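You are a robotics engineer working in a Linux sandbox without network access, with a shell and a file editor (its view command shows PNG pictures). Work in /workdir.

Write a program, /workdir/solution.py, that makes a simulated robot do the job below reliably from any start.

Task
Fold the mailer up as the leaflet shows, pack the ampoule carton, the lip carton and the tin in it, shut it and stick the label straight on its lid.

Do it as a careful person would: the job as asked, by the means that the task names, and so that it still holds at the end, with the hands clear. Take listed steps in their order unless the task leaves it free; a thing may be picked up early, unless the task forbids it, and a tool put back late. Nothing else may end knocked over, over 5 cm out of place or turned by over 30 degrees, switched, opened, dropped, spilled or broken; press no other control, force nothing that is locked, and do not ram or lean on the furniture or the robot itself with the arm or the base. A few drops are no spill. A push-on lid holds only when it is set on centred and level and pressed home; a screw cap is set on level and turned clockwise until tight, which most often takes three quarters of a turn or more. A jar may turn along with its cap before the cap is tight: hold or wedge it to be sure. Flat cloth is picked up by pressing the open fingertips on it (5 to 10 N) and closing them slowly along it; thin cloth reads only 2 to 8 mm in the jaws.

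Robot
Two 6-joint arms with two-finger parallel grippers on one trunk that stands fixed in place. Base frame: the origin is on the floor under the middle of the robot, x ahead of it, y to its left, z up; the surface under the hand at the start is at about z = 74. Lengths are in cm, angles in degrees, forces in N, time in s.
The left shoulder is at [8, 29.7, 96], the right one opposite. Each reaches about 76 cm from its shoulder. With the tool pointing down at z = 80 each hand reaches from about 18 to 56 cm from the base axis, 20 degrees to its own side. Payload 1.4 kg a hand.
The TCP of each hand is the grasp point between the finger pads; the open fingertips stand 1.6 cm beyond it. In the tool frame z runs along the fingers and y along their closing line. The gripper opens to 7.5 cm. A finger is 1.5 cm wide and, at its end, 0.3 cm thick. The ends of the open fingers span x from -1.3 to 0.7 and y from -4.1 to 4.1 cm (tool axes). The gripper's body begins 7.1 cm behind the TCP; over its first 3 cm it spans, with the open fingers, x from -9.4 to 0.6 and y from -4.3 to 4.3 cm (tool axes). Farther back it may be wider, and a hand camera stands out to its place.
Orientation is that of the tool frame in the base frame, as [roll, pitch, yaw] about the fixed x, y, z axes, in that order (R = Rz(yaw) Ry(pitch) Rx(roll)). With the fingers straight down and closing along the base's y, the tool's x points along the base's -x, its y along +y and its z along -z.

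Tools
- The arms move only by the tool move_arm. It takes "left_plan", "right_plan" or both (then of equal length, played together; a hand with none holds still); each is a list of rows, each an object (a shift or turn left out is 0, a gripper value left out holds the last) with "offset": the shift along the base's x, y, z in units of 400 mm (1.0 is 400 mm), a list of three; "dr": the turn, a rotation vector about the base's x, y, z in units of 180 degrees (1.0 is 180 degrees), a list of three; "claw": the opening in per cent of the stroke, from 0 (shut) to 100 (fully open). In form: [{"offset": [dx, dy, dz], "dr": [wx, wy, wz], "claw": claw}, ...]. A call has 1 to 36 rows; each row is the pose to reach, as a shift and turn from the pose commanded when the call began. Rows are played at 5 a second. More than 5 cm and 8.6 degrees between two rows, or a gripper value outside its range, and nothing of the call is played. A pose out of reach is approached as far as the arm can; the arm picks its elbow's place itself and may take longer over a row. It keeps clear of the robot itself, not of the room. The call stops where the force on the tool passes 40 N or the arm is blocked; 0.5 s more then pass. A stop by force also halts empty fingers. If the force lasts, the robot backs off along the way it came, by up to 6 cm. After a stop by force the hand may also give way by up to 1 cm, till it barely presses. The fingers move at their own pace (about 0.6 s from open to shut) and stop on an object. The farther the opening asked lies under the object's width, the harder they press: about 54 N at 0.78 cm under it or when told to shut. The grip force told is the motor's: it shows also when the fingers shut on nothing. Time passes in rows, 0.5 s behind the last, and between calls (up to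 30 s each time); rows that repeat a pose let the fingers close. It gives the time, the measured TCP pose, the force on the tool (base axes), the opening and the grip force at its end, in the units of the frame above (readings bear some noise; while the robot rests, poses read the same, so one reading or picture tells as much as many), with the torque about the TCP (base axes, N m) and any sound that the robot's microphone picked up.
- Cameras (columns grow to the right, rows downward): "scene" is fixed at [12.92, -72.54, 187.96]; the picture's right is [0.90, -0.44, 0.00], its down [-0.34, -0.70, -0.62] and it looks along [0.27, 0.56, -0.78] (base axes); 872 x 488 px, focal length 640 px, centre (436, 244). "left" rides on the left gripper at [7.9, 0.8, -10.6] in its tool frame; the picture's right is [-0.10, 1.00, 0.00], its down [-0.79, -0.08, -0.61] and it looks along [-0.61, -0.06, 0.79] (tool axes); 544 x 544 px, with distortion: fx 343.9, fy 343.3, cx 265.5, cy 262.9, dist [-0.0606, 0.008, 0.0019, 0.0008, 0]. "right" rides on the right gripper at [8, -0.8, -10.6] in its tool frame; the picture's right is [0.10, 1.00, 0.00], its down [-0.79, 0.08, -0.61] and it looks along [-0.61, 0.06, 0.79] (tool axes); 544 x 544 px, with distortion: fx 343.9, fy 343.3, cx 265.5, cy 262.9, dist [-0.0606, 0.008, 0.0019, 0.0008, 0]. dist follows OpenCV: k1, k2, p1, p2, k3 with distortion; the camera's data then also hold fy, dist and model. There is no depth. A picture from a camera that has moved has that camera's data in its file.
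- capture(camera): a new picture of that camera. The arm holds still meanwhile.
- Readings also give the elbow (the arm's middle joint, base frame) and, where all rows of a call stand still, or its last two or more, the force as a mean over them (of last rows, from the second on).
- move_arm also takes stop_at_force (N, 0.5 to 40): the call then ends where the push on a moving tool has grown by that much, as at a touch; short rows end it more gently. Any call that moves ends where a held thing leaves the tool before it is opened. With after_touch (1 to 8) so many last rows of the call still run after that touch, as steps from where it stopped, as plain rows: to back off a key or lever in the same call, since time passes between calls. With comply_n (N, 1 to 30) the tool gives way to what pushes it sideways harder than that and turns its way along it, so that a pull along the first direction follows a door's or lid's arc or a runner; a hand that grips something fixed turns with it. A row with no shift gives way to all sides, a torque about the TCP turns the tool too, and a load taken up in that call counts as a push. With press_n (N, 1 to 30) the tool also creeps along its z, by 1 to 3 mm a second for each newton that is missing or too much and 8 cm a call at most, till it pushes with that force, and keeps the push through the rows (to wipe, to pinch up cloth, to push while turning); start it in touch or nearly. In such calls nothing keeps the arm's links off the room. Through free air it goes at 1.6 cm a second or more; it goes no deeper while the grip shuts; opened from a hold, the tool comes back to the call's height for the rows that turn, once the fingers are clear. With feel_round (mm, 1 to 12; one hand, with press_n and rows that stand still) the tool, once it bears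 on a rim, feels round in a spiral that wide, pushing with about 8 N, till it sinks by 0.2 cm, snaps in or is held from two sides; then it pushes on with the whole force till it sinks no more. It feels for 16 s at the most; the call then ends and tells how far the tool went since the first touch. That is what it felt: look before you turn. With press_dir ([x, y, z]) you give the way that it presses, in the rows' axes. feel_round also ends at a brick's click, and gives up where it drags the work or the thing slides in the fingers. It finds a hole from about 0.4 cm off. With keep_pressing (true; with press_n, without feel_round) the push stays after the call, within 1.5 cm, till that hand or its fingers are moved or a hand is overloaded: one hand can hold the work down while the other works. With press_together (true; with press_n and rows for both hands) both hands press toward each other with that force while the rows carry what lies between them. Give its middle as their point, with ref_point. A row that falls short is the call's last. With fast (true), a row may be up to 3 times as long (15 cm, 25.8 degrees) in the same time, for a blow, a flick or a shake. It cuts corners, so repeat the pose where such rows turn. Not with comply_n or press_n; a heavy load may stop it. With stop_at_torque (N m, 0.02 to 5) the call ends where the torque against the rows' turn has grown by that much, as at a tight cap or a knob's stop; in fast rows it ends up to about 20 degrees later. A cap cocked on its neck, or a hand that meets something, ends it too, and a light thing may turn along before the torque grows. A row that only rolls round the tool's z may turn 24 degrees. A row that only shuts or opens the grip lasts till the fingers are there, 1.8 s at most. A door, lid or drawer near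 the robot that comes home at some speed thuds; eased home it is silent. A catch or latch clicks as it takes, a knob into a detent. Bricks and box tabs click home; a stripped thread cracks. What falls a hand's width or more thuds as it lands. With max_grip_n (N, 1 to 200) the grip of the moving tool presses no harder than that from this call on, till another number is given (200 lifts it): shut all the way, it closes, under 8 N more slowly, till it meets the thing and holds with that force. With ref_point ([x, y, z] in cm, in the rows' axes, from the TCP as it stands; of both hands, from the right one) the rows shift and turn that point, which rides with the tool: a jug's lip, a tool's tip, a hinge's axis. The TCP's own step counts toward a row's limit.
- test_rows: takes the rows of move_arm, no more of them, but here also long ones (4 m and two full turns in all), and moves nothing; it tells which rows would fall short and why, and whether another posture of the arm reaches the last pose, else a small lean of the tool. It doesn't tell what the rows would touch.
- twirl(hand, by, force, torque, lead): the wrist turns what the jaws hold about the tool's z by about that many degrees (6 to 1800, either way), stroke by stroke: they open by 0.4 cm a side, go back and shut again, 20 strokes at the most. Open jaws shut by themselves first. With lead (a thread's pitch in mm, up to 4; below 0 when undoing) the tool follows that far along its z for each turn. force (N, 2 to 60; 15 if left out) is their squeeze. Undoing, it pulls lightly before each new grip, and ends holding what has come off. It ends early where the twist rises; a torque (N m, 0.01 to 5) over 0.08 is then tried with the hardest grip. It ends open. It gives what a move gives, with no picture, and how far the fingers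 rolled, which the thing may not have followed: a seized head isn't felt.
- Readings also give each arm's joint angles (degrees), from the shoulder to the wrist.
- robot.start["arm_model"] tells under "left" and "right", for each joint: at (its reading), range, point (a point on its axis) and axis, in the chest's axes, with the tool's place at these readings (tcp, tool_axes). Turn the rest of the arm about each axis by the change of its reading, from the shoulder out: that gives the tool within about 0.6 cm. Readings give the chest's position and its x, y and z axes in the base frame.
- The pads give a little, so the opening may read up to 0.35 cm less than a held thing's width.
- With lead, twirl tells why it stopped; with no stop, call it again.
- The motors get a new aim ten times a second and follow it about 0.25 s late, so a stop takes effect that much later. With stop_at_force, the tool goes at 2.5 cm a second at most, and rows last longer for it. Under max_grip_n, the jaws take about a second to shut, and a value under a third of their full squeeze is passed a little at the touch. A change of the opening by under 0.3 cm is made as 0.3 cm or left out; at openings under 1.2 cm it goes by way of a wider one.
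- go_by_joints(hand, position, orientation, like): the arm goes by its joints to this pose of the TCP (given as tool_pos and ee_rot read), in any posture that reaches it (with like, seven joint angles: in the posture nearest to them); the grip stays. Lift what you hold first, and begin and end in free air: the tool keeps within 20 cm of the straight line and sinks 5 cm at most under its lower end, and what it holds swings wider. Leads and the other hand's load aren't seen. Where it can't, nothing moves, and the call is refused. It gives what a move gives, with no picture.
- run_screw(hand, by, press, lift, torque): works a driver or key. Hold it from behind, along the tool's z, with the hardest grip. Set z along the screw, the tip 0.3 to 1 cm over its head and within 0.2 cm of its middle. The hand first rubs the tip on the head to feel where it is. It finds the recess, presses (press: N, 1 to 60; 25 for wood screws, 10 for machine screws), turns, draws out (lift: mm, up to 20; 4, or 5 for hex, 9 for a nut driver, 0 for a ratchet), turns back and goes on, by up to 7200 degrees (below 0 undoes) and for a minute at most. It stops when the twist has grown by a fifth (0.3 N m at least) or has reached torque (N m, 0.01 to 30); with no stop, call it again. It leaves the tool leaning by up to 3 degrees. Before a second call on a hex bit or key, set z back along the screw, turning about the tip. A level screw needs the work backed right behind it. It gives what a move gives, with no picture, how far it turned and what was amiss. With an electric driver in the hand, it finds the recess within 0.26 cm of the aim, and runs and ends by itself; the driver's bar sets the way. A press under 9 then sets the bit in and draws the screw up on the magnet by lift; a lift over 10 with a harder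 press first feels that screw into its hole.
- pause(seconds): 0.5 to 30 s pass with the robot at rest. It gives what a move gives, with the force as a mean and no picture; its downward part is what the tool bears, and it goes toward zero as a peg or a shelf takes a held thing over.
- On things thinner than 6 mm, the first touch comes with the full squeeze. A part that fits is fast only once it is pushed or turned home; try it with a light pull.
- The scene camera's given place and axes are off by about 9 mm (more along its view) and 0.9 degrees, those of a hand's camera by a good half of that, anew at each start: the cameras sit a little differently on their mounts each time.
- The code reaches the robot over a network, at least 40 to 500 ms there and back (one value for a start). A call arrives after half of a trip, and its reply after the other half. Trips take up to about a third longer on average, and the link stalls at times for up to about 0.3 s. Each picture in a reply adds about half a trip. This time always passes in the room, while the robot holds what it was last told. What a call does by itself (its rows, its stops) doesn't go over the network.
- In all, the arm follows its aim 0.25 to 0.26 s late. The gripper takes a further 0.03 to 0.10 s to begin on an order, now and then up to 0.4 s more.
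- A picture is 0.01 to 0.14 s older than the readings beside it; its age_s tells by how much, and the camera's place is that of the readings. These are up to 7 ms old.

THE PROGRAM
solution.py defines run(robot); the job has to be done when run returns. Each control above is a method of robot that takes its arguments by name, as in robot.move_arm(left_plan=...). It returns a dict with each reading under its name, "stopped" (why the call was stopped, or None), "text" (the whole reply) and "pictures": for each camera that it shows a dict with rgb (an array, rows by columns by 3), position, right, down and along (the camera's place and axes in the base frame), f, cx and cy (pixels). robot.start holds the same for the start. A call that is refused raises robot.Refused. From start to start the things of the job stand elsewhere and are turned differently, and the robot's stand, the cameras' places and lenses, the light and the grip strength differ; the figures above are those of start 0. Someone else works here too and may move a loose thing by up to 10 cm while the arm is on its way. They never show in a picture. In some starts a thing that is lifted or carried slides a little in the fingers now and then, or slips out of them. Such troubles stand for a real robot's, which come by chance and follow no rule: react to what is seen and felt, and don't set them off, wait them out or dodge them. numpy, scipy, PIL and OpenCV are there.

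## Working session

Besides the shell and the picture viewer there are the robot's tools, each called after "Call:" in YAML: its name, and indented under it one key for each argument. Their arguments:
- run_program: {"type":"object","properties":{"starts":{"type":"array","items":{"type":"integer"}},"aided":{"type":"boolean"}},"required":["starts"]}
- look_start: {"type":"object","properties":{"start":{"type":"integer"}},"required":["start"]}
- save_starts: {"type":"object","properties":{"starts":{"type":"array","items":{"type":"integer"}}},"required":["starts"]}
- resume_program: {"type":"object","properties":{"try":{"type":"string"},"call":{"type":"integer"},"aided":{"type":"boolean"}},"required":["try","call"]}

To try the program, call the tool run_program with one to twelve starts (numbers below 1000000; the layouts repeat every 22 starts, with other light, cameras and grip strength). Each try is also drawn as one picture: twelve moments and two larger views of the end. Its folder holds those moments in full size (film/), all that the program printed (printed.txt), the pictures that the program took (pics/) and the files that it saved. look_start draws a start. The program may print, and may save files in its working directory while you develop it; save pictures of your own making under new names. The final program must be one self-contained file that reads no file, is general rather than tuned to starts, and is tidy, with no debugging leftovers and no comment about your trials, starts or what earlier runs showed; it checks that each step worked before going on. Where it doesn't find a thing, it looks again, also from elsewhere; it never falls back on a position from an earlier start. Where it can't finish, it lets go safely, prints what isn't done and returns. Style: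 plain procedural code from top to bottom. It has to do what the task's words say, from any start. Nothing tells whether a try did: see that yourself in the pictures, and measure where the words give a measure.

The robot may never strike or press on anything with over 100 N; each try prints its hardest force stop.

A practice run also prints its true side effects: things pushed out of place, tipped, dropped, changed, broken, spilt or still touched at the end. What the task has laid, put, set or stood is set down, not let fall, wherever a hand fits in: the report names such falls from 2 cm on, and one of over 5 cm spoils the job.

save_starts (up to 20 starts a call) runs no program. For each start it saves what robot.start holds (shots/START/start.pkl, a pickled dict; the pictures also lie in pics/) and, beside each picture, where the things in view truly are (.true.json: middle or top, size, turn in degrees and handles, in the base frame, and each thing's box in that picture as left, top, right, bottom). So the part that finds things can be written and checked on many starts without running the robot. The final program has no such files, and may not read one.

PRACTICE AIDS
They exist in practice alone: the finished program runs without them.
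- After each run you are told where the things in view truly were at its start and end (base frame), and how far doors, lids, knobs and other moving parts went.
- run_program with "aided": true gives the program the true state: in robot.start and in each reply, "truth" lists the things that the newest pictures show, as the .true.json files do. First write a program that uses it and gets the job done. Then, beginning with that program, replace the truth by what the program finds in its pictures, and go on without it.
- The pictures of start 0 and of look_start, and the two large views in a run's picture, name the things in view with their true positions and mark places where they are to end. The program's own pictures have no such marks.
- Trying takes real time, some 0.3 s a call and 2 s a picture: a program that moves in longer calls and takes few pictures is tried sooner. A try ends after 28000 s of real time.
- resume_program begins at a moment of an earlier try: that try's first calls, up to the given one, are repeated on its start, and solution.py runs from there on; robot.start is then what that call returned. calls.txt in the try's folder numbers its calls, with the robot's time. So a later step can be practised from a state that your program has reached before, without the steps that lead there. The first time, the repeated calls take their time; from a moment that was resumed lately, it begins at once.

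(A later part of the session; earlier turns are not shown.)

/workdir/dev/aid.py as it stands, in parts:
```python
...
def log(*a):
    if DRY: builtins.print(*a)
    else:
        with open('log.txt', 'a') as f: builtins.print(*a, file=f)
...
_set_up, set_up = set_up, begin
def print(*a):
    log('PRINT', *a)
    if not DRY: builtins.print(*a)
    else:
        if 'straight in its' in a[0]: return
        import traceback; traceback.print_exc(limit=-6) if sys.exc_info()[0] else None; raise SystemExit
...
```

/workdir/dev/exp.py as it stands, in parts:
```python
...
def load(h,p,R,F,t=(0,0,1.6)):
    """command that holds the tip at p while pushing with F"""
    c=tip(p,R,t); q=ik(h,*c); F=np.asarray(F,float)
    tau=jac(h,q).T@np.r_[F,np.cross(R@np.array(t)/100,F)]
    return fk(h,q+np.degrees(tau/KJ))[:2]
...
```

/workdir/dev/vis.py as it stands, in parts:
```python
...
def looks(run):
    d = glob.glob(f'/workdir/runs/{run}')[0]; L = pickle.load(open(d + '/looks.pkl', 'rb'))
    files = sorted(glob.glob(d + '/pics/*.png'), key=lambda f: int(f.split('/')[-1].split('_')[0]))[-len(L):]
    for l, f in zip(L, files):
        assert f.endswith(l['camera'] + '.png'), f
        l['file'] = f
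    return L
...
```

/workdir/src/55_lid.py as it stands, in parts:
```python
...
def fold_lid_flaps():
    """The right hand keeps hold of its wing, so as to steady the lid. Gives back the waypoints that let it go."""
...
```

```bash
cd /workdir; cat > dev/t_lid.py <<'E'
def run(robot):
    set_up(robot)
    try: fold_lid_flaps()
    except Failed as f: log('FAILED', f)
E
for s in 0 13 3 10 17 11; do cp=$(ls runs/073_start$s/cp_*fold_lid_flaps.pkl | tail -1); dev/mk dev/t_lid.py -r $cp -d $s -v | grep -E 'choose|---' | cut -c1-220| head -3; done; ls runs/073_start3/pics | tail -40 | head -30
```

```text
--- start 0
  choose plan_lid_flap r {'lean': 52, 'along': 1} cost 0.0 margin 28 q3 68 strain 2 room 14.9 (0.0s) 
  choose hold_lid l {'lean': 62, 's': 5} cost 0.0 margin 24 q3 97 strain 0 room 1.5 (0.0s) 
--- start 13
  choose plan_lid_flap r {'lean': 52, 'along': 1} cost 0.0 margin 32 q3 76 strain 2 room 14.9 (0.0s) 
  choose hold_lid l {'lean': 62, 's': 5} cost 0.1 margin 27 q3 103 strain 0 room 1.5 (0.0s) 
--- start 3
  choose plan_lid_flap r {'lean': 52, 'along': 1} cost 0.0 margin 18 q3 56 strain 2 room 14.9 (0.0s) 
  choose hold_lid l {'lean': 62, 's': 5} cost 0.0 margin 26 q3 97 strain 0 room 1.5 (0.0s) 
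--- start 10
  choose plan_lid_flap r {'lean': 52, 'along': 1} cost 0.0 margin 19 q3 59 strain 2 room 14.9 (0.0s) 
  choose hold_lid l {'lean': 62, 's': 5} cost 0.0 margin 24 q3 103 strain 0 room 1.5 (0.0s) 
--- start 17
  choose plan_lid_flap r {'lean': 52, 'along': 1} cost 0.0 margin 24 q3 54 strain 2 room 14.9 (0.0s) 
  choose hold_lid l {'lean': 62, 's': 5} cost 0.0 margin 18 q3 93 strain 0 room 1.6 (0.0s) 
--- start 11
  choose plan_lid_flap r {'lean': 52, 'along': 1} cost 0.0 margin 19 q3 54 strain 2 room 14.9 (0.0s) 
  choose hold_lid l {'lean': 62, 's': 5} cost 0.0 margin 16 q3 108 strain 0 room 1.5 (0.0s) 
434_left.json
434_left.png
435_right.json
435_right.png
438_left.json
438_left.png
439_right.json
439_right.png
442_left.json
442_left.png
446_left.json
446_left.png
451_left.json
451_left.png
452_right.json
452_right.png
455_left.json
455_left.png
456_right.json
456_right.png
460_left.json
460_left.png
461_right.json
461_right.png
464_right.json
464_right.png
471_left.json
471_left.png
472_right.json
472_right.png
```

```bash
cd /workdir; ls runs/073_start3/pics | grep -E '^3(1|2|3|6|7)' | grep png; ls runs/073_start3/film; python3 -c "
from PIL import Image
import glob
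fs=['runs/073_start3/pics/%s.png'%n for n in ('322_right','335_right','371_left','377_left')]
import os
ims=[Image.open(f) for f in fs if os.path.exists(f)]
o=Image.new('RGB',(544*2,544*2))
for i,im in enumerate(ims): o.paste(im,(544*(i%2),544*(i//2)))
o.save('v/a.png'); print(len(ims))"
```

```text
312_left.png
318_left.png
323_left.png
328_left.png
336_left.png
361_left.png
366_right.png
00_0s.png
01_32s.png
02_72s.png
03_96s.png
04_134s.png
05_172s.png
06_243s.png
07_307s.png
08_428s.png
09_541s.png
10_710s.png
11_777s.png
0
```

View /workdir/v/a.png

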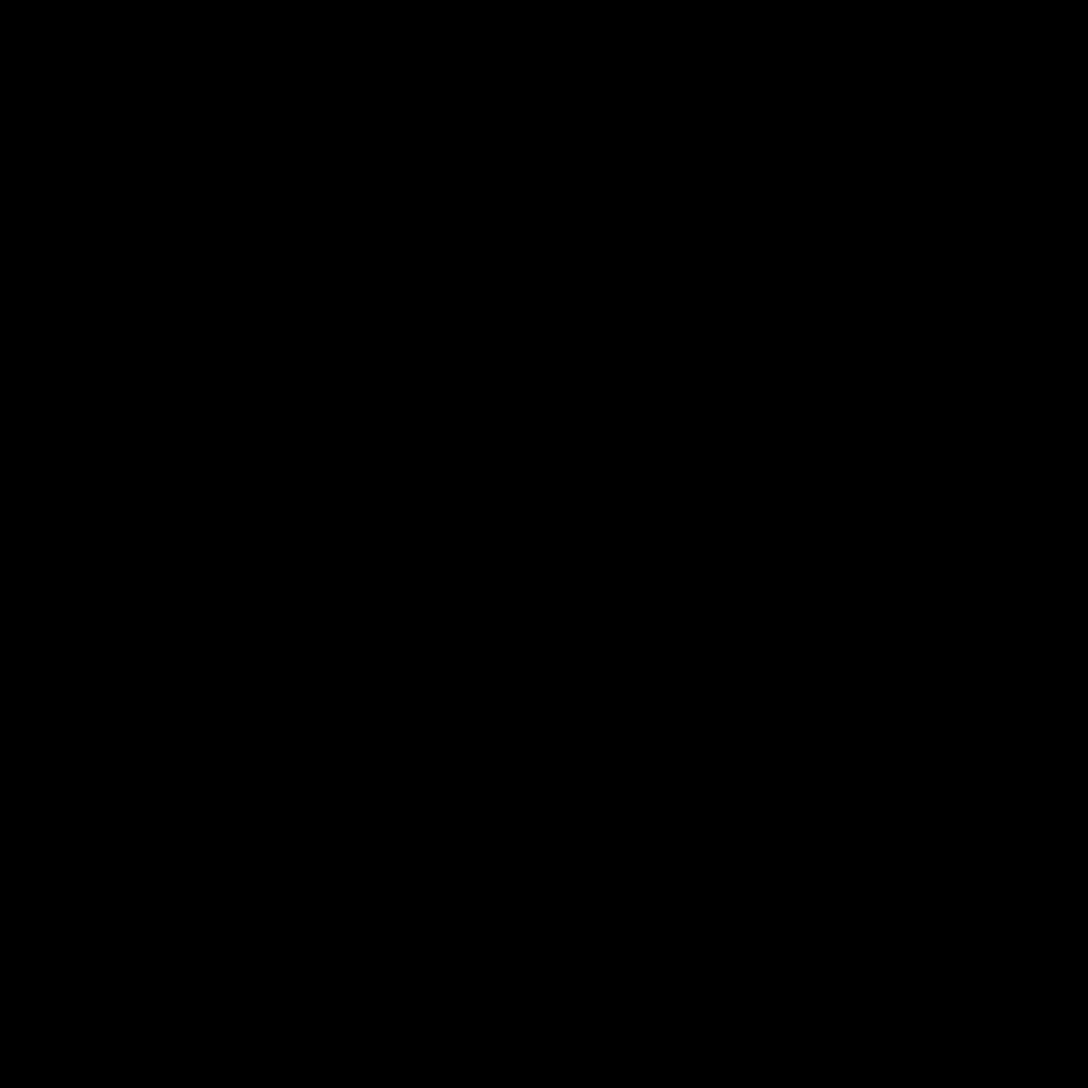

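```bash
cd /workdir; cat dev/vis.py | head -50; cat > dev/pic.py <<'E'
#!/usr/bin/env python3
"""pic.py run call call ... -> v/a.png"""
import sys,glob,pickle
from PIL import Image, ImageDraw
d=sorted(glob.glob('/workdir/runs/'+sys.argv[1]))[-1]
L=pickle.load(open(d+'/looks.pkl','rb'))
fs=sorted(glob.glob(d+'/pics/*.png'))
fs=[f for f in fs if not f.split('/')[-1].startswith('000_')][-len(L):]
want=[int(a) for a in sys.argv[2:]]
sel=[(l['call'],f) for l,f in zip(L,fs) if l['call'] in want]
n=min(len(sel),3) if len(sel)!=4 else 2
o=Image.new('RGB',(544*n,544*((len(sel)+n-1)//n)))
for i,(c,f) in enumerate(sel):
    im=Image.open(f).convert('RGB'); ImageDraw.Draw(im).text((4,4),str(c)+' '+f.split('/')[-1],fill=(255,255,0)); o.paste(im,(544*(i%n),544*(i//n)))
o.save('/workdir/v/a.png'); print(len(L),len(fs),[c for c,f in sel])
E
chmod +x dev/pic.py; dev/pic.py 073_start3 322 335 371 377
```

```text
import glob, pickle, json, sys, time
exec(''.join(open(p).read() for p in sorted(glob.glob('/workdir/src/*.py'))))
from PIL import Image
np.set_printoptions(precision=2, suppress=True, linewidth=200)
def log(*a): print(*a)
def short(n): return ''.join(w[0] if w not in ('wing', 'top') else w[0].upper() for w in n.split())
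def load_picture(path):
    d = json.load(open(path[:-4] + '.json')); d['rgb'] = np.array(Image.open(path).convert('RGB')); return d
def load_state(st):
    for k, v in st.items(): setattr(S, k, v if k not in ('aim', 'sent') else {h: Way(*w) for h, w in v.items()})
def load_cp(path):
    n, st, T = pickle.load(open(path, 'rb')); load_state(st); return T
def looks(run):
    d = glob.glob(f'/workdir/runs/{run}')[0]; L = pickle.load(open(d + '/looks.pkl', 'rb'))
    files = sorted(glob.glob(d + '/pics/*.png'), key=lambda f: int(f.split('/')[-1].split('_')[0]))[-len(L):]
    for l, f in zip(L, files):
        assert f.endswith(l['camera'] + '.png'), f
        l['file'] = f
    return L
def open_look(l, state=None):
    load_state(pickle.loads(pickle.dumps(state or l['state']))); S.reply = dict(l['reply'])
    return view_of(l['camera'], load_picture(l['file']))
def now_state(): return np.r_[np.zeros(6), S.mailer, [S.folds[n] for n in NAMES[1:]]]
def draw(view, state=None, text='', zoom=1, marks=(), edges=True, mask=None):
    im = np.clip(view.rgb[..., ::-1] * 1.3, 0, 255).astype(np.uint8).copy()
    if mask is not None: im[cv2.morphologyEx(np.uint8(mask), cv2.MORPH_GRADIENT, disc(1)) > 0] = (255, 0, 255)
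    im = cv2.resize(im, None, fx=zoom, fy=zoom)
    dot = lambda p, r, c: cv2.circle(im, tuple(np.round((p + .5) * zoom - .5).astype(int)), r, c, -1)
    if edges:
        for p in view.edges: dot(p, 0, (0, 255, 255))
    if state is not None:
        for p in visible_rim(view, state)[0]: dot(p, 1, (255, 120, 0))
    if len(marks):
        for p in projected(view, view.eye, np.array(marks))[0]:
            if abs(p).max() < 2000: dot(p, 3, (0, 0, 255))
    im = im[::-1, ::-1].copy()
    cv2.putText(im, text, (4, 22), 0, 0.7, (0, 255, 0), 2)
    return im
def sheet(ims, cols, scale=1.0, out='/workdir/v/a.png'):
    ims = [cv2.resize(i, (int(544 * scale), int(544 * scale * i.shape[0] / i.shape[1])), interpolation=cv2.INTER_AREA) for i in ims]
    h = max(i.shape[0] for i in ims); ims = [np.pad(i, ((0, h - i.shape[0]), (0, 0), (0, 0))) for i in ims]
    ims += [ims[0] * 0] * (-len(ims) % cols)
    cv2.imwrite(out, np.vstack([np.hstack(ims[k:k + cols]) for k in range(0, len(ims), cols)]))
95 95 [322, 335, 371, 377]
```

View /workdir/v/a.png

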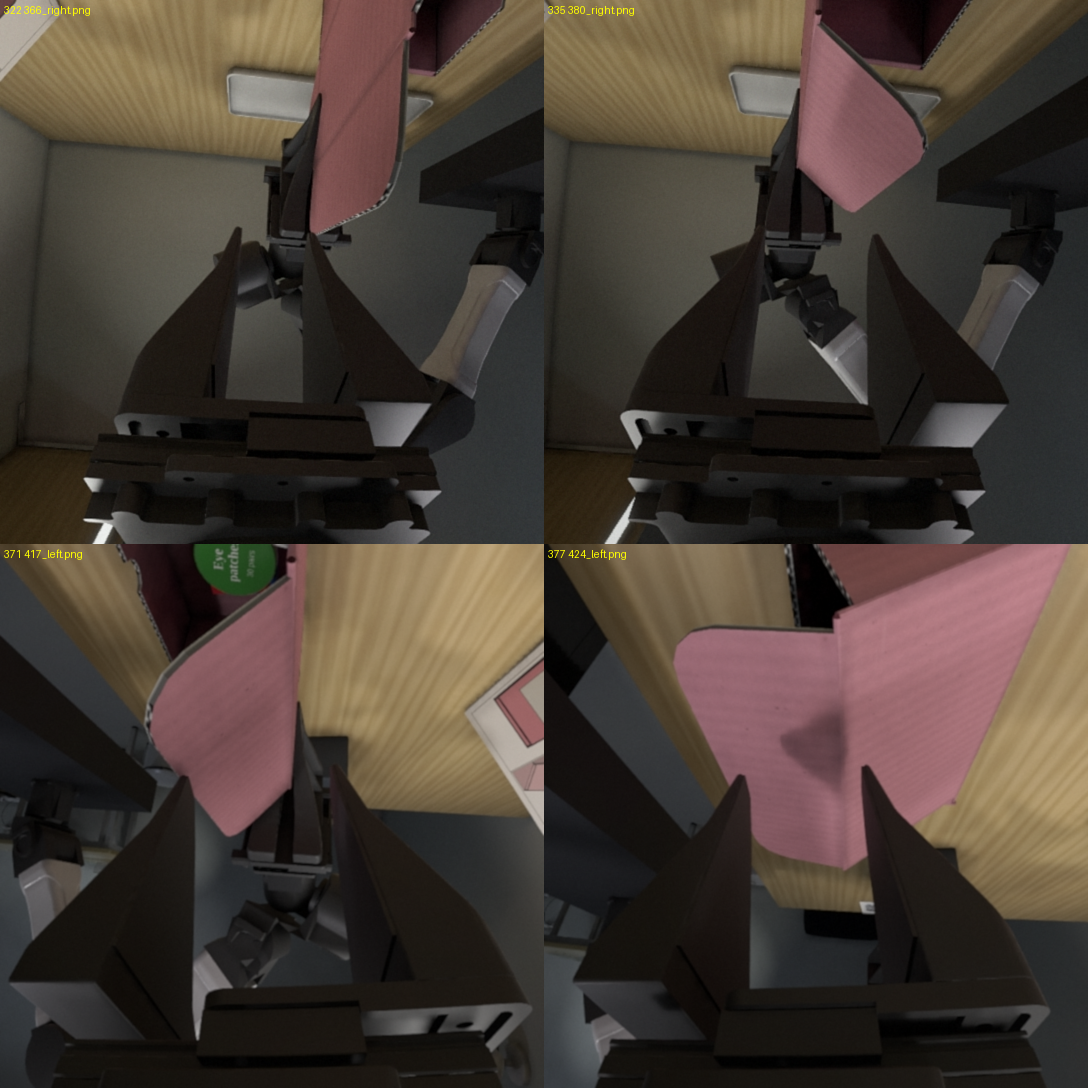

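```bash
cd /workdir
python3 - <<'E'
import pickle
for s in (10,11,0,3,6,13,17,21):
    L=pickle.load(open(f'runs/073_start{s}/looks.pkl','rb')); last=None; print('start',s)
    for l in L:
        t=l['truth'].get('label')
        if t and 'label' in l['fresh']:
            c=tuple(round(x) for x in t['centre'])
            if c!=last: print('  first',l['call'],t['centre'],t['yaw'],' last seen before at',locals().get('lc'))
            last=c; lc=l['call']
E
grep -E '^==|TRAVEL|choose|PRINT|TEXT' runs/073_start10/log.txt | cut -c1-210 | head -60
```

```text
start 10
  first 3 [41.8, -27.6, 81.5] -81.0  last seen before at None
  first 32 [49.8, -26.5, 81.5] -106.0  last seen before at 26
  first 282 [45.0, -23.0, 74.0] -97.0  last seen before at 266
start 11
  first 3 [47.3, -34.1, 81.5] -83.0  last seen before at 496
  first 301 [41.0, -36.4, 74.0] 161.0  last seen before at 287
start 0
  first 3 [50.7, -33.2, 81.5] -111.0  last seen before at 528
  first 408 [37.3, -0.1, 86.5] -91.0  last seen before at 401
  first 424 [36.2, -0.3, 80.9] -92.0  last seen before at 408
start 3
  first 3 [41.6, -39.6, 81.5] -84.0  last seen before at 424
start 6
  first 3 [56.7, -49.5, 81.5] -88.0  last seen before at 435
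start 13
  first 3 [46.1, -43.4, 81.5] -93.0  last seen before at 248
  first 481 [39.4, -1.5, 86.0] -94.0  last seen before at 474
  first 499 [37.8, -1.7, 80.9] -96.0  last seen before at 481
start 17
  first 3 [47.2, -43.5, 81.5] -115.0  last seen before at 499
  first 408 [40.0, 1.3, 86.2] -91.0  last seen before at 401
  first 424 [38.8, 1.0, 80.9] -91.0  last seen before at 408
start 21
  first 3 [56.9, -31.7, 81.5] -93.0  last seen before at 424
  first 418 [40.6, 0.8, 86.7] -89.0  last seen before at 411
  first 437 [39.4, 0.5, 80.9] -89.0  last seen before at 418
== 012_fold_front_wall t=16.9
  choose drag r {'lean': -3, 'forward': 5, 'yaw': 70} cost 4.5 margin 9 q3 67 strain 9 room 0.4 (0.9s) cloud 0.4 ball 45 row 20/21 at [-18.  28.   8.] table 8.5 beam 0.6 arm 9.3
   TEXT stopped in row 4 (left hand): the force on the tool passed its limit at 40 N (the readings are from after the stop); the commanded pose is now the measured one [] [-1.6, 0.3, 1.8] [2.7, 0.5, 0.2]
== 072_fold_front_ear_right t=134.1
== 108_fold_front_ear_left t=187.5
== 133_fold_back_ear_right t=220.7
== 166_fold_back_ear_left t=280.4
== 183_build_left_wall t=312.0
  choose hold_down l {'place': (5, -1), 'lean': 30, 'forward': 20, 'turn': (0, 45)} cost 4.6 margin 42 q3 126 strain 7 room 0.4 (4.0s) cloud 0.4 ball 51 row 4/6 at [-10.  -2.   6.] table 4.1 beam 10.3 arm 2.5
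   TEXT  ['heard: click, click'] [-1.0, -1.1, 22.3] [-0.8, 1.1, 11.4]
== 233_build_right_wall t=406.1
  TRAVEL right arrive room -1.3 margin 15 cloud 6.2 ball 47 row 8/19 at [ 9.  6. 22.] table 11.7 beam -1.3 arm 5.4
  choose pry_up r {'R': 2} cost 8.0 margin 52 q3 116 strain 11 room 0.2 (0.0s) cloud 0.2 ball 45 row 3/14 at [28.  2.  8.] table 7.5 beam 7.7
  choose hold_down l {'place': (3, 0), 'lean': 20, 'forward': 10, 'turn': (25, 90)} cost 3.4 margin 51 q3 114 strain 17 room 1.0 (3.0s) cloud 1.0 ball 19 row 4/8 at [ 0.  6. 20.] table 7.3 beam 8.4 arm 12.2
  choose plan_roll r {'tilt': 28} cost 56.9 margin 14 q3 116 strain 0 room -1.2 (0.0s) cloud -1.2 ball 27 row 5/24 at [32.  1.  6.] table 3.0 beam 4.9
  TRAVEL right arrive room 0.3 margin 43 cloud 0.3 ball 40 row 12/13 at [28.  2.  8.] table 10.3 beam 8.5 arm 24.0
  TRAVEL right roll_side room 0.2 margin 43 cloud 0.2 ball 39 row 1/2 at [28.  3.  8.] table 10.3 beam 9.6 arm 32.8
   TEXT stopped in row 3 (right hand): the held thing left the tool; the commanded pose is now the measured one [] [0.3, -0.4, -0.1] [-1.9, -1.2, -0.2]
   TEXT stopped in row 1 (right hand): the held thing left the tool; the commanded pose is now the measured one [] [-0.1, -0.1, -0.6] [-1.5, -1.9, 0.0]
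   TEXT  ['heard: click, click'] [0.3, -0.3, 12.5] [-0.6, -0.2, 22.0]
== 305_take_good_ampoule_carton t=538.4
== 312_lay_good_left_ampoule_carton t=555.0
== 320_take_good_lip_carton t=571.2
  TRAVEL left arrive room 0.5 margin 44 cloud 0.5 ball 54 row 0/34 at [-1.  6. 20.] table 14.1 beam 6.3 arm 18.7
== 327_lay_good_left_lip_carton t=591.7
PRINT Trying again, as the lip carton is not seen to lie well in the box.
== 349_take_good_tin t=632.6
== 356_lay_good_left_tin t=652.0
== 363_fold_lid_flaps t=663.7
  choose plan_lid_flap r {'lean': 60, 'along': 5.2} cost 3.2 margin 24 q3 85 strain 2 room 0.7 (0.1s) cloud 0.7 ball 53 row 16/24 at [ 9.  5. 19.] table 9.1 beam 18.7
== 418_shut_lid t=742.5
   TEXT stopped in row 8 (left hand): the held thing left the tool; the commanded pose is now the measured one [] [0.2, 1.2, -0.3] [0.5, 0.7, 0.0]
PRINT Trying again, as the mailer is not as expected.
== 442_take_label t=796.8
PRINT Trying again, as the label is no longer where it was.
== 459_take_label t=833.2
PRINT Trying again, as the label is no longer where it was.
== 476_take_label t=866.6
PRINT Trying again, as the label is no longer where it was.
== 493_take_label t=899.9
PRINT Stopped, as the label is no longer where it was. Not done: sticking the label on.
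```

```bash
cd /workdir; grep -E '^==|TRAVEL|choose|PRINT|TEXT' runs/073_start11/log.txt | cut -c1-210 | head -50; echo; grep -E '^==|TRAVEL|choose|PRINT|TEXT' runs/073_start6/log.txt | cut -c1-210 | head -50
```

```text
== 012_fold_front_wall t=16.6
  choose hold_down l {'place': (8.4, 4.7), 'lean': 40, 'forward': 20, 'turn': (-50, 0)} cost 4.9 margin 29 q3 62 strain 18 room 0.7 (3.7s) cloud 7.6 ball 38 row 4/8 at [-15.  -6.   5.] table 4.6 beam 19.1 arm 1
== 060_fold_front_ear_right t=115.7
== 085_fold_front_ear_left t=148.3
== 110_fold_back_ear_right t=179.8
== 143_fold_back_ear_left t=236.7
== 160_build_left_wall t=266.8
  choose hold_down l {'place': (5, -1), 'lean': 30, 'forward': 10, 'turn': (0, 90)} cost 4.6 margin 45 q3 110 strain 9 room 0.3 (3.8s) cloud 0.3 ball 19 row 4/6 at [-9.  6. 19.] table 5.1 beam 13.4 arm 1.9
   TEXT  ['heard: click, click'] [1.6, -1.1, 19.8] [-0.7, -0.2, 11.5]
== 212_build_right_wall t=362.9
  choose plan_roll r {'tilt': 20} cost 51.1 margin 6 q3 123 strain 0 room -1.0 (0.0s) cloud -1.0 ball 25 row 3/25 at [37.  7.  8.] table 3.0 beam 2.6
PRINT Trying again, as the tabs of the right wall did not click home.
  TRAVEL right arrive room 0.3 margin 7 cloud 0.3 ball 39 row 0/21 at [11. -1. 10.] table 10.9 beam 2.5 arm 25.2
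== 279_build_right_wall t=482.9
  choose plan_roll r {'tilt': 28} cost 48.5 margin 8 q3 126 strain 0 room -1.0 (0.0s) cloud -1.0 ball 25 row 5/24 at [33.  6.  8.] table 3.0 beam 3.2
   TEXT  ['heard: click, click'] [1.0, -0.6, 10.5] [2.6, 1.1, 19.4]
== 313_take_good_ampoule_carton t=551.2
== 320_lay_good_left_ampoule_carton t=573.2
== 328_take_good_lip_carton t=588.8
  TRAVEL left arrive room 0.3 margin 39 cloud 0.3 ball 54 row 0/22 at [-1.  5. 20.] table 14.1 beam 4.2 arm 19.9
PRINT Trying again, as the lip carton is no longer where it was.
== 346_take_good_lip_carton t=621.8
== 353_lay_good_left_lip_carton t=640.5
== 360_take_good_tin t=653.1
== 367_lay_good_left_tin t=669.5
== 375_fold_lid_flaps t=681.7
== 430_shut_lid t=757.6
   TEXT stopped in row 36 (left hand): the arm was blocked (hand on something outside); the commanded pose is now the measured one [] [1.5, -1.1, 0.7] [0.5, -0.4, 0.2]
   TEXT stopped in row 14 (left hand): the force on the tool passed its limit at 40 N (the readings are from after the stop); the commanded pose is now the measured one [] [1.0, -0.2, 5.6] [-0.9, -0.5, 0.6]
   TEXT stopped in row 6 (left hand): the force on the tool passed its limit at 40 N (the readings are from after the stop); the commanded pose is now the measured one [] [2.8, 0.5, 7.2] [-1.5, 1.3, 0.1]
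PRINT Trying again, as a hand was stopped on its way.
  choose hold_side_wall l {'forward': 20, 'lean': 5} cost 45.8 margin 35 q3 130 strain 8 room -0.9 (0.1s) cloud -0.6 ball 25 row 1/7 at [-9.  3. 19.] table 9.9 beam -0.9 arm 26.7
  TRAVEL left arrive room -0.2 margin 23 cloud -0.2 ball 26 row 20/21 at [-7.  1. 21.] table 17.6 beam 4.1 arm 26.4
  choose hold_side_wall l {'forward': 34, 'lean': 5} cost 33.0 margin 30 q3 136 strain 11 room -0.5 (0.1s) cloud -0.5 ball 25 row 1/7 at [-7.  1. 21.] table 6.6 beam 0.8 arm 27.2
  TRAVEL left arrive room -1.1 margin 35 cloud -1.1 ball 26 row 0/9 at [-6.  0. 22.] table 14.3 beam 3.4 arm 25.0
== 477_shut_lid t=852.7
   TEXT stopped in row 11 (left hand): the held thing left the tool; the commanded pose is now the measured one [] [0.7, 0.5, 0.5] [-0.5, -0.3, -0.4]
PRINT Trying again, as the mailer is not as expected.
  choose hold_side_wall l {'forward': 20, 'lean': 0} cost 180.9 margin 31 q3 133 strain 6 room -4.9 (0.0s) cloud -1.3 ball 24 row 3/7 at [-9.  0. 16.] table 9.9 beam -2.2 arm 21.5
  TRAVEL left arrive room 0.0 margin 23 cloud 0.0 ball 42 row 18/19 at [-8.  1. 15.] table 17.6 beam 2.9 arm 21.8
   TEXT  ["left hand out of reach, approached as far as the arm can: row 6 (row 6: the arm would meet the robot's body; short by 0.8 cm and 0.0 degrees)"] [-1.6, 1.7, 4.1] [2.1, 0.4, 0.3]
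   TEXT  ["left hand out of reach, approached as far as the arm can: row 1 (row 1: the arm would meet the robot's body; short by 0.8 cm and 0.0 degrees)"] [0.6, 1.5, 4.0] [2.2, 0.7, 0.5]
   TEXT  ["left hand out of reach, approached as far as the arm can: row 1 (row 1: the arm would meet the robot's body; short by 0.7 cm and 0.0 degrees)"] [0.4, -0.1, 2.6] [2.2, 0.0, -0.5]
   TEXT  ["left hand out of reach, approached as far as the arm can: row 1 (row 1: the arm would meet the robot's body; short by 0.7 cm and 0.0 degrees)"] [0.8, 0.8, 2.8] [0.6, 1.5, 1.0]
   TEXT  ["left hand out of reach, approached as far as the arm can: row 1 (row 1: the arm would meet the robot's body; short by 0.7 cm and 0.0 degrees)"] [0.1, 0.0, 2.7] [2.3, 1.4, 0.5]
PRINT Trying again, as the left hand missed the side wall.
  TRAVEL left arrive room 0.9 margin 13 cloud 0.9 ball 39 row 0/14 at [-9. -3. 15.] table 21.2 beam 3.8 arm 21.1
  choose hold_side_wall r {'forward': 20, 'lean': 5} cost 63.5 margin 36 q3 130 strain 6 room -1.4 (0.1s) cloud -1.4 ball 31 row 2/7 at [ 8. -1. 16.] table 9.9 beam -1.2 arm 28.4
  TRAVEL right arrive room -0.2 margin 8 cloud -0.2 ball 50 row 19/20 at [ 8. -0. 15.] table 17.6 beam 3.3 arm 28.0
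PRINT Stopped, as the right hand missed the side wall. Not done: shutting the lid, sticking the label on.

== 020_fold_front_wall t=33.8
== 066_fold_front_ear_right t=127.2
== 102_fold_front_ear_left t=176.2
== 127_fold_back_ear_right t=208.9
== 144_fold_back_ear_left t=243.9
== 161_build_left_wall t=274.6
PRINT Trying again, as the right hand cannot reach a place.
== 197_build_left_wall t=331.3
PRINT Trying again, as the right hand cannot reach a place.
== 219_build_left_wall t=374.6
PRINT Trying again, as the right hand cannot reach a place.
== 241_build_left_wall t=417.3
PRINT Stopped, as the right hand cannot reach a place. Not done: folding the mailer, packing, shutting the lid, sticking the label on.
```

```bash
cd /workdir; for s in 10 11 0 13 17 21; do echo "## $s"; tail -12 runs/073_start$s/printed.txt | cut -c1-300; done; sed -n 14,50p runs/073_start10/log.txt | cut -c1-170;  awk '/^== .*build_right_wall/{p=1} /take_good/{p=0} p' runs/073_start10/log.txt | grep -E 'slide|label|cap|choose' | cut -c1-130
```

```text
## 10
Trying again, as the lip carton is not seen to lie well in the box.
Trying again, as the mailer is not as expected.
Trying again, as the label is no longer where it was.
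Trying again, as the label is no longer where it was.
Trying again, as the label is no longer where it was.
Stopped, as the label is no longer where it was. Not done: sticking the label on.
## 11
Trying again, as the tabs of the right wall did not click home.
Trying again, as the lip carton is no longer where it was.
Trying again, as a hand was stopped on its way.
Trying again, as the mailer is not as expected.
Trying again, as the left hand missed the side wall.
Stopped, as the right hand missed the side wall. Not done: shutting the lid, sticking the label on.
## 0
## 13
Trying again, as the tuck flap did not take its crease.
Trying again, as the mailer is not as expected.
Trying again, as the mailer is not as expected.
## 17
## 21
Trying again, as the tuck flap did not take its crease.
== 012_fold_front_wall t=16.9
#15 cap l 41.5,10.0,138 t0 
   fit l ok sh 0.77 st 0.01 n549 cam 0.1 0.0 M 41.7 10.1 -222 (d 0.2 0.1 -0.3)
#16 cap r 41.5,10.0,138 t0 
   fit r ok sh 0.79 st 0.00 n475 cam 0.0 0.1 M 41.6 10.0 -223 (d 0.1 -0.0 -1.0)
#17 drag l tip -0.1 -13.1 1.4 err -0.1 0.0 -0.2 F -0 1 1 g0.0 | 41.5,10.0,138 t0 
#17 drag r tip -10.3 24.7 1.4 err 0.2 0.2 -0.2 F 1 -0 3 g0.0 | 41.5,10.0,138 t0 
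#18 drag l tip -0.2 -13.1 0.0 err -0.2 -0.0 -0.0 F 0 0 7 g0.0 | 41.5,10.0,138 t0 
#18 drag r tip -10.3 24.7 0.2 err 0.2 0.1 0.2 F -1 -1 10 g0.0 | 41.5,10.0,138 t0 
#19 drag l tip -13.5 -3.8 1.0 err -0.2 -0.1 -0.1 F 4 -3 -4 g0.0 | 34.2,9.2,175 t0 
#19 drag r tip -21.7 14.0 1.4 err -0.1 0.2 0.3 F 1 2 -1 g0.0 | 34.2,9.2,175 t0 
#20 drag l tip 0.0 -13.4 10.1 err 0.0 -0.3 0.0 F 0 1 -2 g0.0 | 34.2,9.2,175 t0 
#20 drag r tip -10.3 24.7 10.1 err 0.1 0.2 0.0 F -1 -1 -2 g0.0 | 34.2,9.2,175 t0 
#21 cap l 34.2,9.2,175 t0 
#22 cap r 34.2,9.2,175 t0 
   fit r ok sh 0.80 st 0.00 n471 cam 0.0 0.0 M 34.7 9.5 -186 (d 0.5 0.3 -0.9)
   fit l ok sh 0.72 st 0.01 n470 cam 0.2 0.1 M 34.4 9.2 -185 (d 0.2 0.0 -0.1)
  choose drag r {'lean': -3, 'forward': 5, 'yaw': 70} cost 4.5 margin 9 q3 67 strain 9 room 0.4 (0.9s) cloud 0.4 ball 45 row 20/21 at [-18.  28.   8.] table 8.5 beam 0.6 
#25 cap l 34.2,9.2,175 t0 
   fit l ok sh 0.68 st 0.03 n605 cam 0.1 0.1 M 34.3 9.2 -185 (d 0.1 0.0 0.1)
#26 cap r 34.2,9.2,175 t0 
   fit r ok sh 0.78 st 0.03 n356 cam 0.0 0.3 M 34.1 9.2 -185 (d -0.1 0.0 -0.1)
#27 drag l tip -0.2 -13.3 1.3 err -0.2 -0.2 -0.2 F -0 0 3 g0.0 | 34.2,9.2,175 t0 
#27 drag r tip 10.6 24.6 1.4 err 0.2 0.1 -0.1 F 1 0 1 g0.0 | 34.2,9.2,175 t0 
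#28 drag l tip -0.4 -13.3 -0.1 err -0.4 -0.2 -0.1 F -2 -1 7 g0.0 | 34.2,9.2,175 t0 
#28 drag r tip 10.6 24.8 0.2 err 0.2 0.2 0.1 F 1 3 13 g0.0 | 34.2,9.2,175 t0 
   TEXT stopped in row 4 (left hand): the force on the tool passed its limit at 40 N (the readings are from after the stop); the commanded pose is now the measured one []
#30 drag l tip -5.7 -9.0 1.0 err -0.3 -0.7 -0.1 F 0 0 -3 g0.0 | 36.7,9.4,-145 t0 
#30 drag r tip -10.0 23.4 1.1 err 7.1 -0.3 -0.0 F 15 -2 2 g0.0 | 36.7,9.4,-145 t0 
#31 drag l tip 0.3 -13.8 10.1 err 0.3 -0.7 -0.0 F 0 0 -3 g0.0 | 36.7,9.4,-145 t0 
#31 drag r tip 10.1 24.5 10.2 err -0.3 -0.0 0.1 F 2 -1 -2 g0.0 | 36.7,9.4,-145 t0 
#32 cap l 36.7,9.4,-145 t0 
#33 cap r 36.7,9.4,-145 t0 
   fit l ok sh 0.66 st 0.02 n499 cam 0.0 0.1 M 36.7 9.2 -145 (d -0.0 -0.2 0.3)
   fit r ok sh 0.84 st 0.00 n371 cam 0.1 0.2 M 36.7 9.4 -145 (d -0.0 -0.0 0.5)
#36 cap l 36.7,9.4,-145 t0 
   fit l ok sh 0.65 st 0.01 n836 cam 0.1 0.1 M 36.9 9.5 -144 (d 0.2 0.1 0.8)
#236 cap l 36.1,7.2,-111 t0 bw:87 fw:88 lbe:90 lfe:90 liw:95 low:90 lwT:84
#240 slide_box l tip 8.4 -1.5 2.6 err -0.2 -0.4 -0.2 F 2 -2 -0 g0.84 | 38.6,6.0,-91 t0 bw:87 fw:88 lbe:90 lfe:90 liw:96 low:90 lwT
#244 cap l 38.8,5.9,-90 t0 bw:87 fw:88 lbe:90 lfe:90 liw:96 low:90 lwT:84
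  choose pry_up r {'R': 2} cost 8.0 margin 52 q3 116 strain 11 room 0.2 (0.0s) cloud 0.2 ball 45 row 3/14 at [28.  2.  8.] table 7
  choose hold_down l {'place': (3, 0), 'lean': 20, 'forward': 10, 'turn': (25, 90)} cost 3.4 margin 51 q3 114 strain 17 room 1.0 (
#247 cap l 38.8,5.9,-90 t0 bw:87 fw:88 lbe:90 lfe:90 liw:96 low:90 lwT:84
#251 cap r 38.8,5.9,-90 t0 bw:87 fw:88 lbe:90 lfe:90 liw:96 low:90 lwT:84
#256 cap r 38.8,6.0,-90 t0 bw:87 fw:88 lbe:90 lfe:90 liw:96 low:90 lwT:84 riw:11
  choose plan_roll r {'tilt': 28} cost 56.9 margin 14 q3 116 strain 0 room -1.2 (0.0s) cloud -1.2 ball 27 row 5/24 at [32.  1.  6.
#261 cap l 38.8,6.0,-90 t0 fw:88 lbe:90 lfe:90 liw:96 low:90 lwT:84 riw:11
#266 cap r 38.8,6.1,-90 t0 bw:87 fw:88 lbe:90 lfe:90 liw:96 low:90 lwT:84 riw:11
#282 cap r 38.7,5.7,-89 t0 lfe:90 liw:96 low:90 lwT:83 rbe:90 riw:94 row:90 rwT:85
#285 cap l 38.7,5.8,-89 t0 lbe:90 lfe:90 liw:96 low:90 lwT:83
#286 cap r 38.7,5.8,-89 t0 lbe:90 lfe:90 liw:96 low:90 lwT:83
#289 cap l 38.7,5.8,-89 t0 fw:89 lfe:90 liw:96 low:90 lwT:83 rwT:85
#290 cap r 38.7,5.8,-89 t0 fw:89 lfe:90 liw:96 low:90 lwT:83 rwT:85
#293 cap l 38.7,5.8,-89 t0 lbe:90 lfe:90 liw:96 low:90 lwT:83 rwT:85
#294 cap r 38.7,5.8,-89 t0 lbe:90 lfe:90 liw:96 low:90 lwT:83 rwT:85
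   label False [ 41.55 -27.8  -82.1 ] [ 45. -23. -97.]
#297 cap l 38.7,5.8,-89 t0 bw:89 fw:89 lbe:90 lfe:90 liw:96 low:90 lwT:83
#301 slide_box l tip 6.4 -2.8 2.5 err 0.4 -0.1 -0.3 F 4 -1 2 g0.84 | 36.8,2.0,-89 t0 bw:89 fw:89 lbe:90 lfe:90 liw:97 low:90 lwT:8
#305 cap l 36.7,1.7,-89 t0 bw:89 fw:89 lbe:90 lfe:90 liw:97 low:90 lwT:83
```

View /workdir/runs/073_start10/film.png

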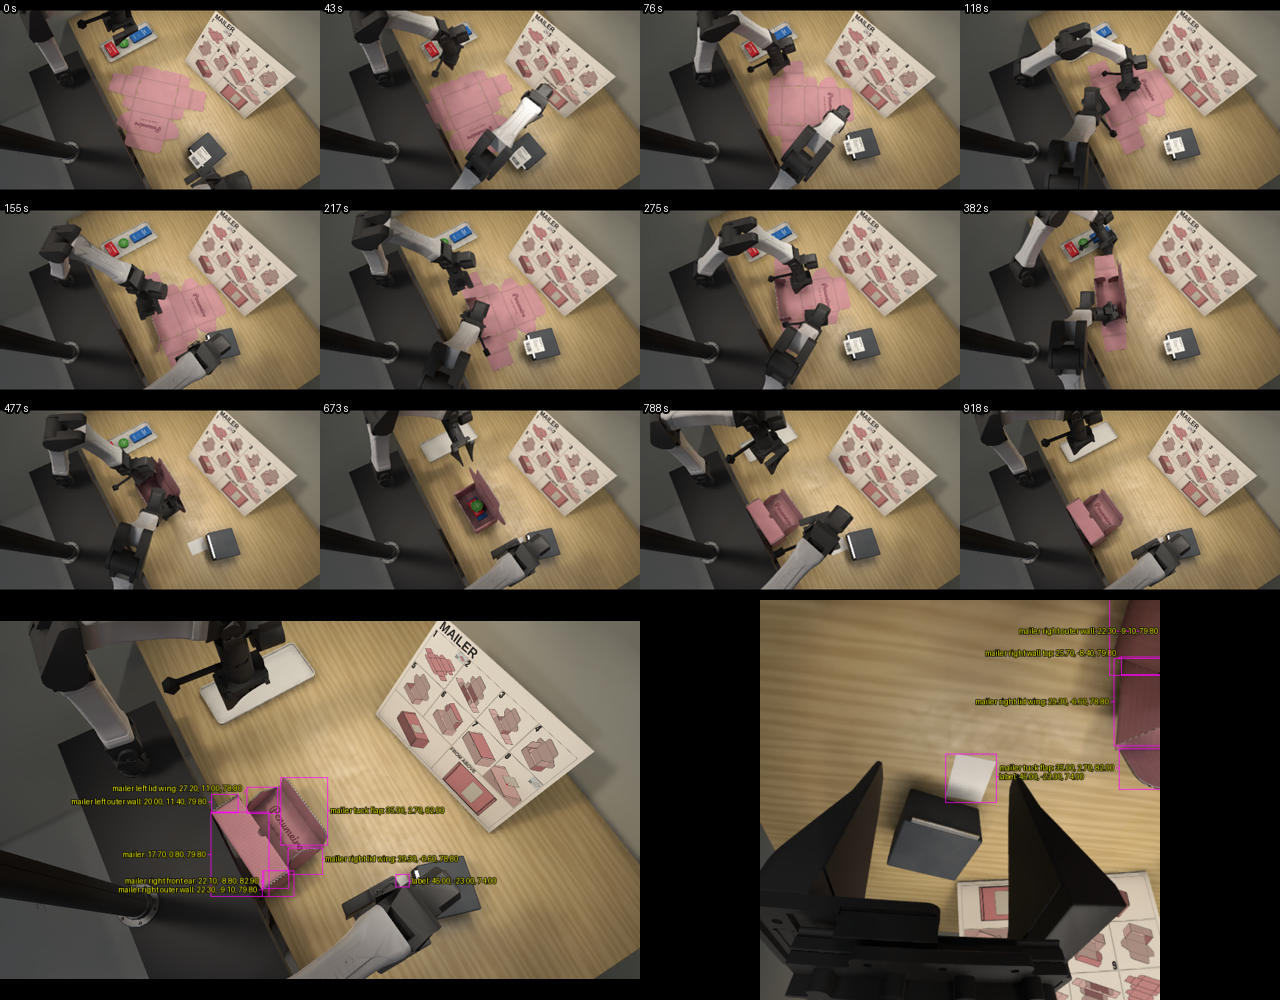

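```bash
cd /workdir; cat dev/rollmap.py | head -30; python3 - <<'E'
import json,glob,numpy as np
for s in range(22):
    T={}
    for c in ('scene','left','right'):
        for t in json.load(open(f'shots/{s}/pics/000_{c}.true.json'))['things']: T[t['name']]=t
    f=lambda n:(tuple(round(x) for x in T[n]['centre'][:2])+(round(T[n]['yaw']),)) if n in T else None
    print(s,'M',f('mailer'),'tray',f('goods tray'),T.get('goods tray',{}).get('size'),'tin',f('tin'),'label',f('label'), [n for n in T if not n.startswith('mailer')] if s==0 else '')
E
```

```text
exec(open('/workdir/dev/vis.py').read())
class Rb: start = pickle.load(open('/workdir/shots/0/start.pkl','rb'))
set_up(Rb)
for hand in HANDS:
    print(hand)
    for yaw in (-110,-100,-90,-80,-70):
        for x in (36.5,38.5,41,44):
            line=''
            for y in (-15,-10,-5,0,5,10,15):
                S.mailer=np.array([x,y,yaw],float)
                best=None
                for tilt in (28,24,20,15):
                    ways=joined(roll_ways(hand,tilt))
                    arm=swept(hand,ways)
                    m=np.minimum(arm.q-LIMITS[:,0],LIMITS[:,1]-arm.q)
                    r,j=np.unravel_index(m.argmin(),m.shape)
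                    if best is None or m.min()>best[0]: best=(m.min(),j+1,r%arm.real,arm.real,tilt)
                line+=' | %4.0f J%d r%2d/%d t%d'%best
            print(yaw,x,line)
0 M (41, 0, -74) tray (52, 38, -90) [13.0, 30.0, 1.3] tin (49, 38, -90) label (51, -33, -111) ['ampoule carton', 'lip carton', 'tin', 'label', 'label feeder', 'goods tray']
1 M (41, -4, -99) tray (47, 28, -90) [13.0, 30.0, 1.3] tin (44, 28, -90) label (47, -43, -90) 
2 M (34, -6, -92) tray None None tin (39, 28, -90) label (42, -43, -69) 
3 M (33, -4, -97) tray (39, 31, 90) [13.0, 30.0, 1.3] tin (42, 31, 90) label (42, -40, -84) 
4 M (38, 6, -65) tray (47, 39, -92) [13.0, 30.0, 1.3] tin (44, 39, -92) label (47, -34, -70) 
5 M (44, -6, -65) tray (52, 29, -90) [13.0, 30.0, 1.3] tin (48, 29, -90) label (51, -43, -88) 
6 M (49, -19, -46) tray None None tin (56, 17, -83) label (57, -50, -88) 
7 M (46, 6, -103) tray (52, 38, -90) [13.0, 30.0, 1.3] tin (49, 38, -90) label (51, -35, -87) 
8 M (35, 1, -107) tray (42, 38, -85) [13.0, 30.0, 1.3] tin (39, 38, -85) label (41, -33, -70) 
9 M (33, 1, -99) tray None None tin (38, 33, -95) label (42, -36, -92) 
10 M (42, 10, 138) tray (42, 43, -87) [13.0, 30.0, 1.3] tin (39, 43, -87) label (42, -28, -81) 
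11 M (48, 4, 141) tray (41, 38, 147) [13.0, 30.0, 1.3] tin (43, 41, 147) label (47, -34, -83) 
12 M (48, 4, -51) tray None None tin (48, 40, -95) label (56, -29, -79) 
13 M (39, -7, -85) tray None None tin (43, 29, -90) label (46, -43, -93) 
14 M (35, -8, -114) tray (42, 24, -90) [13.0, 30.0, 1.3] tin (39, 24, -90) label (42, -47, -100) 
15 M (39, -1, -144) tray (42, 34, -90) [13.0, 30.0, 1.3] tin (39, 34, -90) label (41, -38, -79) 
16 M (41, 0, -86) tray (45, 34, 88) [13.0, 30.0, 1.3] tin (48, 34, 88) label (46, -34, -93) 
17 M (39, -10, -70) tray None None tin (45, 29, -87) label (47, -44, -115) 
18 M (38, 7, -58) tray (44, 40, 98) [13.0, 30.0, 1.3] tin (47, 40, 98) label (47, -36, -71) 
19 M (39, 6, -109) tray None None tin (43, 38, -70) label (46, -36, -87) 
20 M (48, 1, 9) tray (47, 44, -90) [13.0, 30.0, 1.3] tin (44, 44, -90) label (46, -29, -95) 
21 M (47, 2, -95) tray None None tin (54, 38, -90) label (57, -32, -93) 
```

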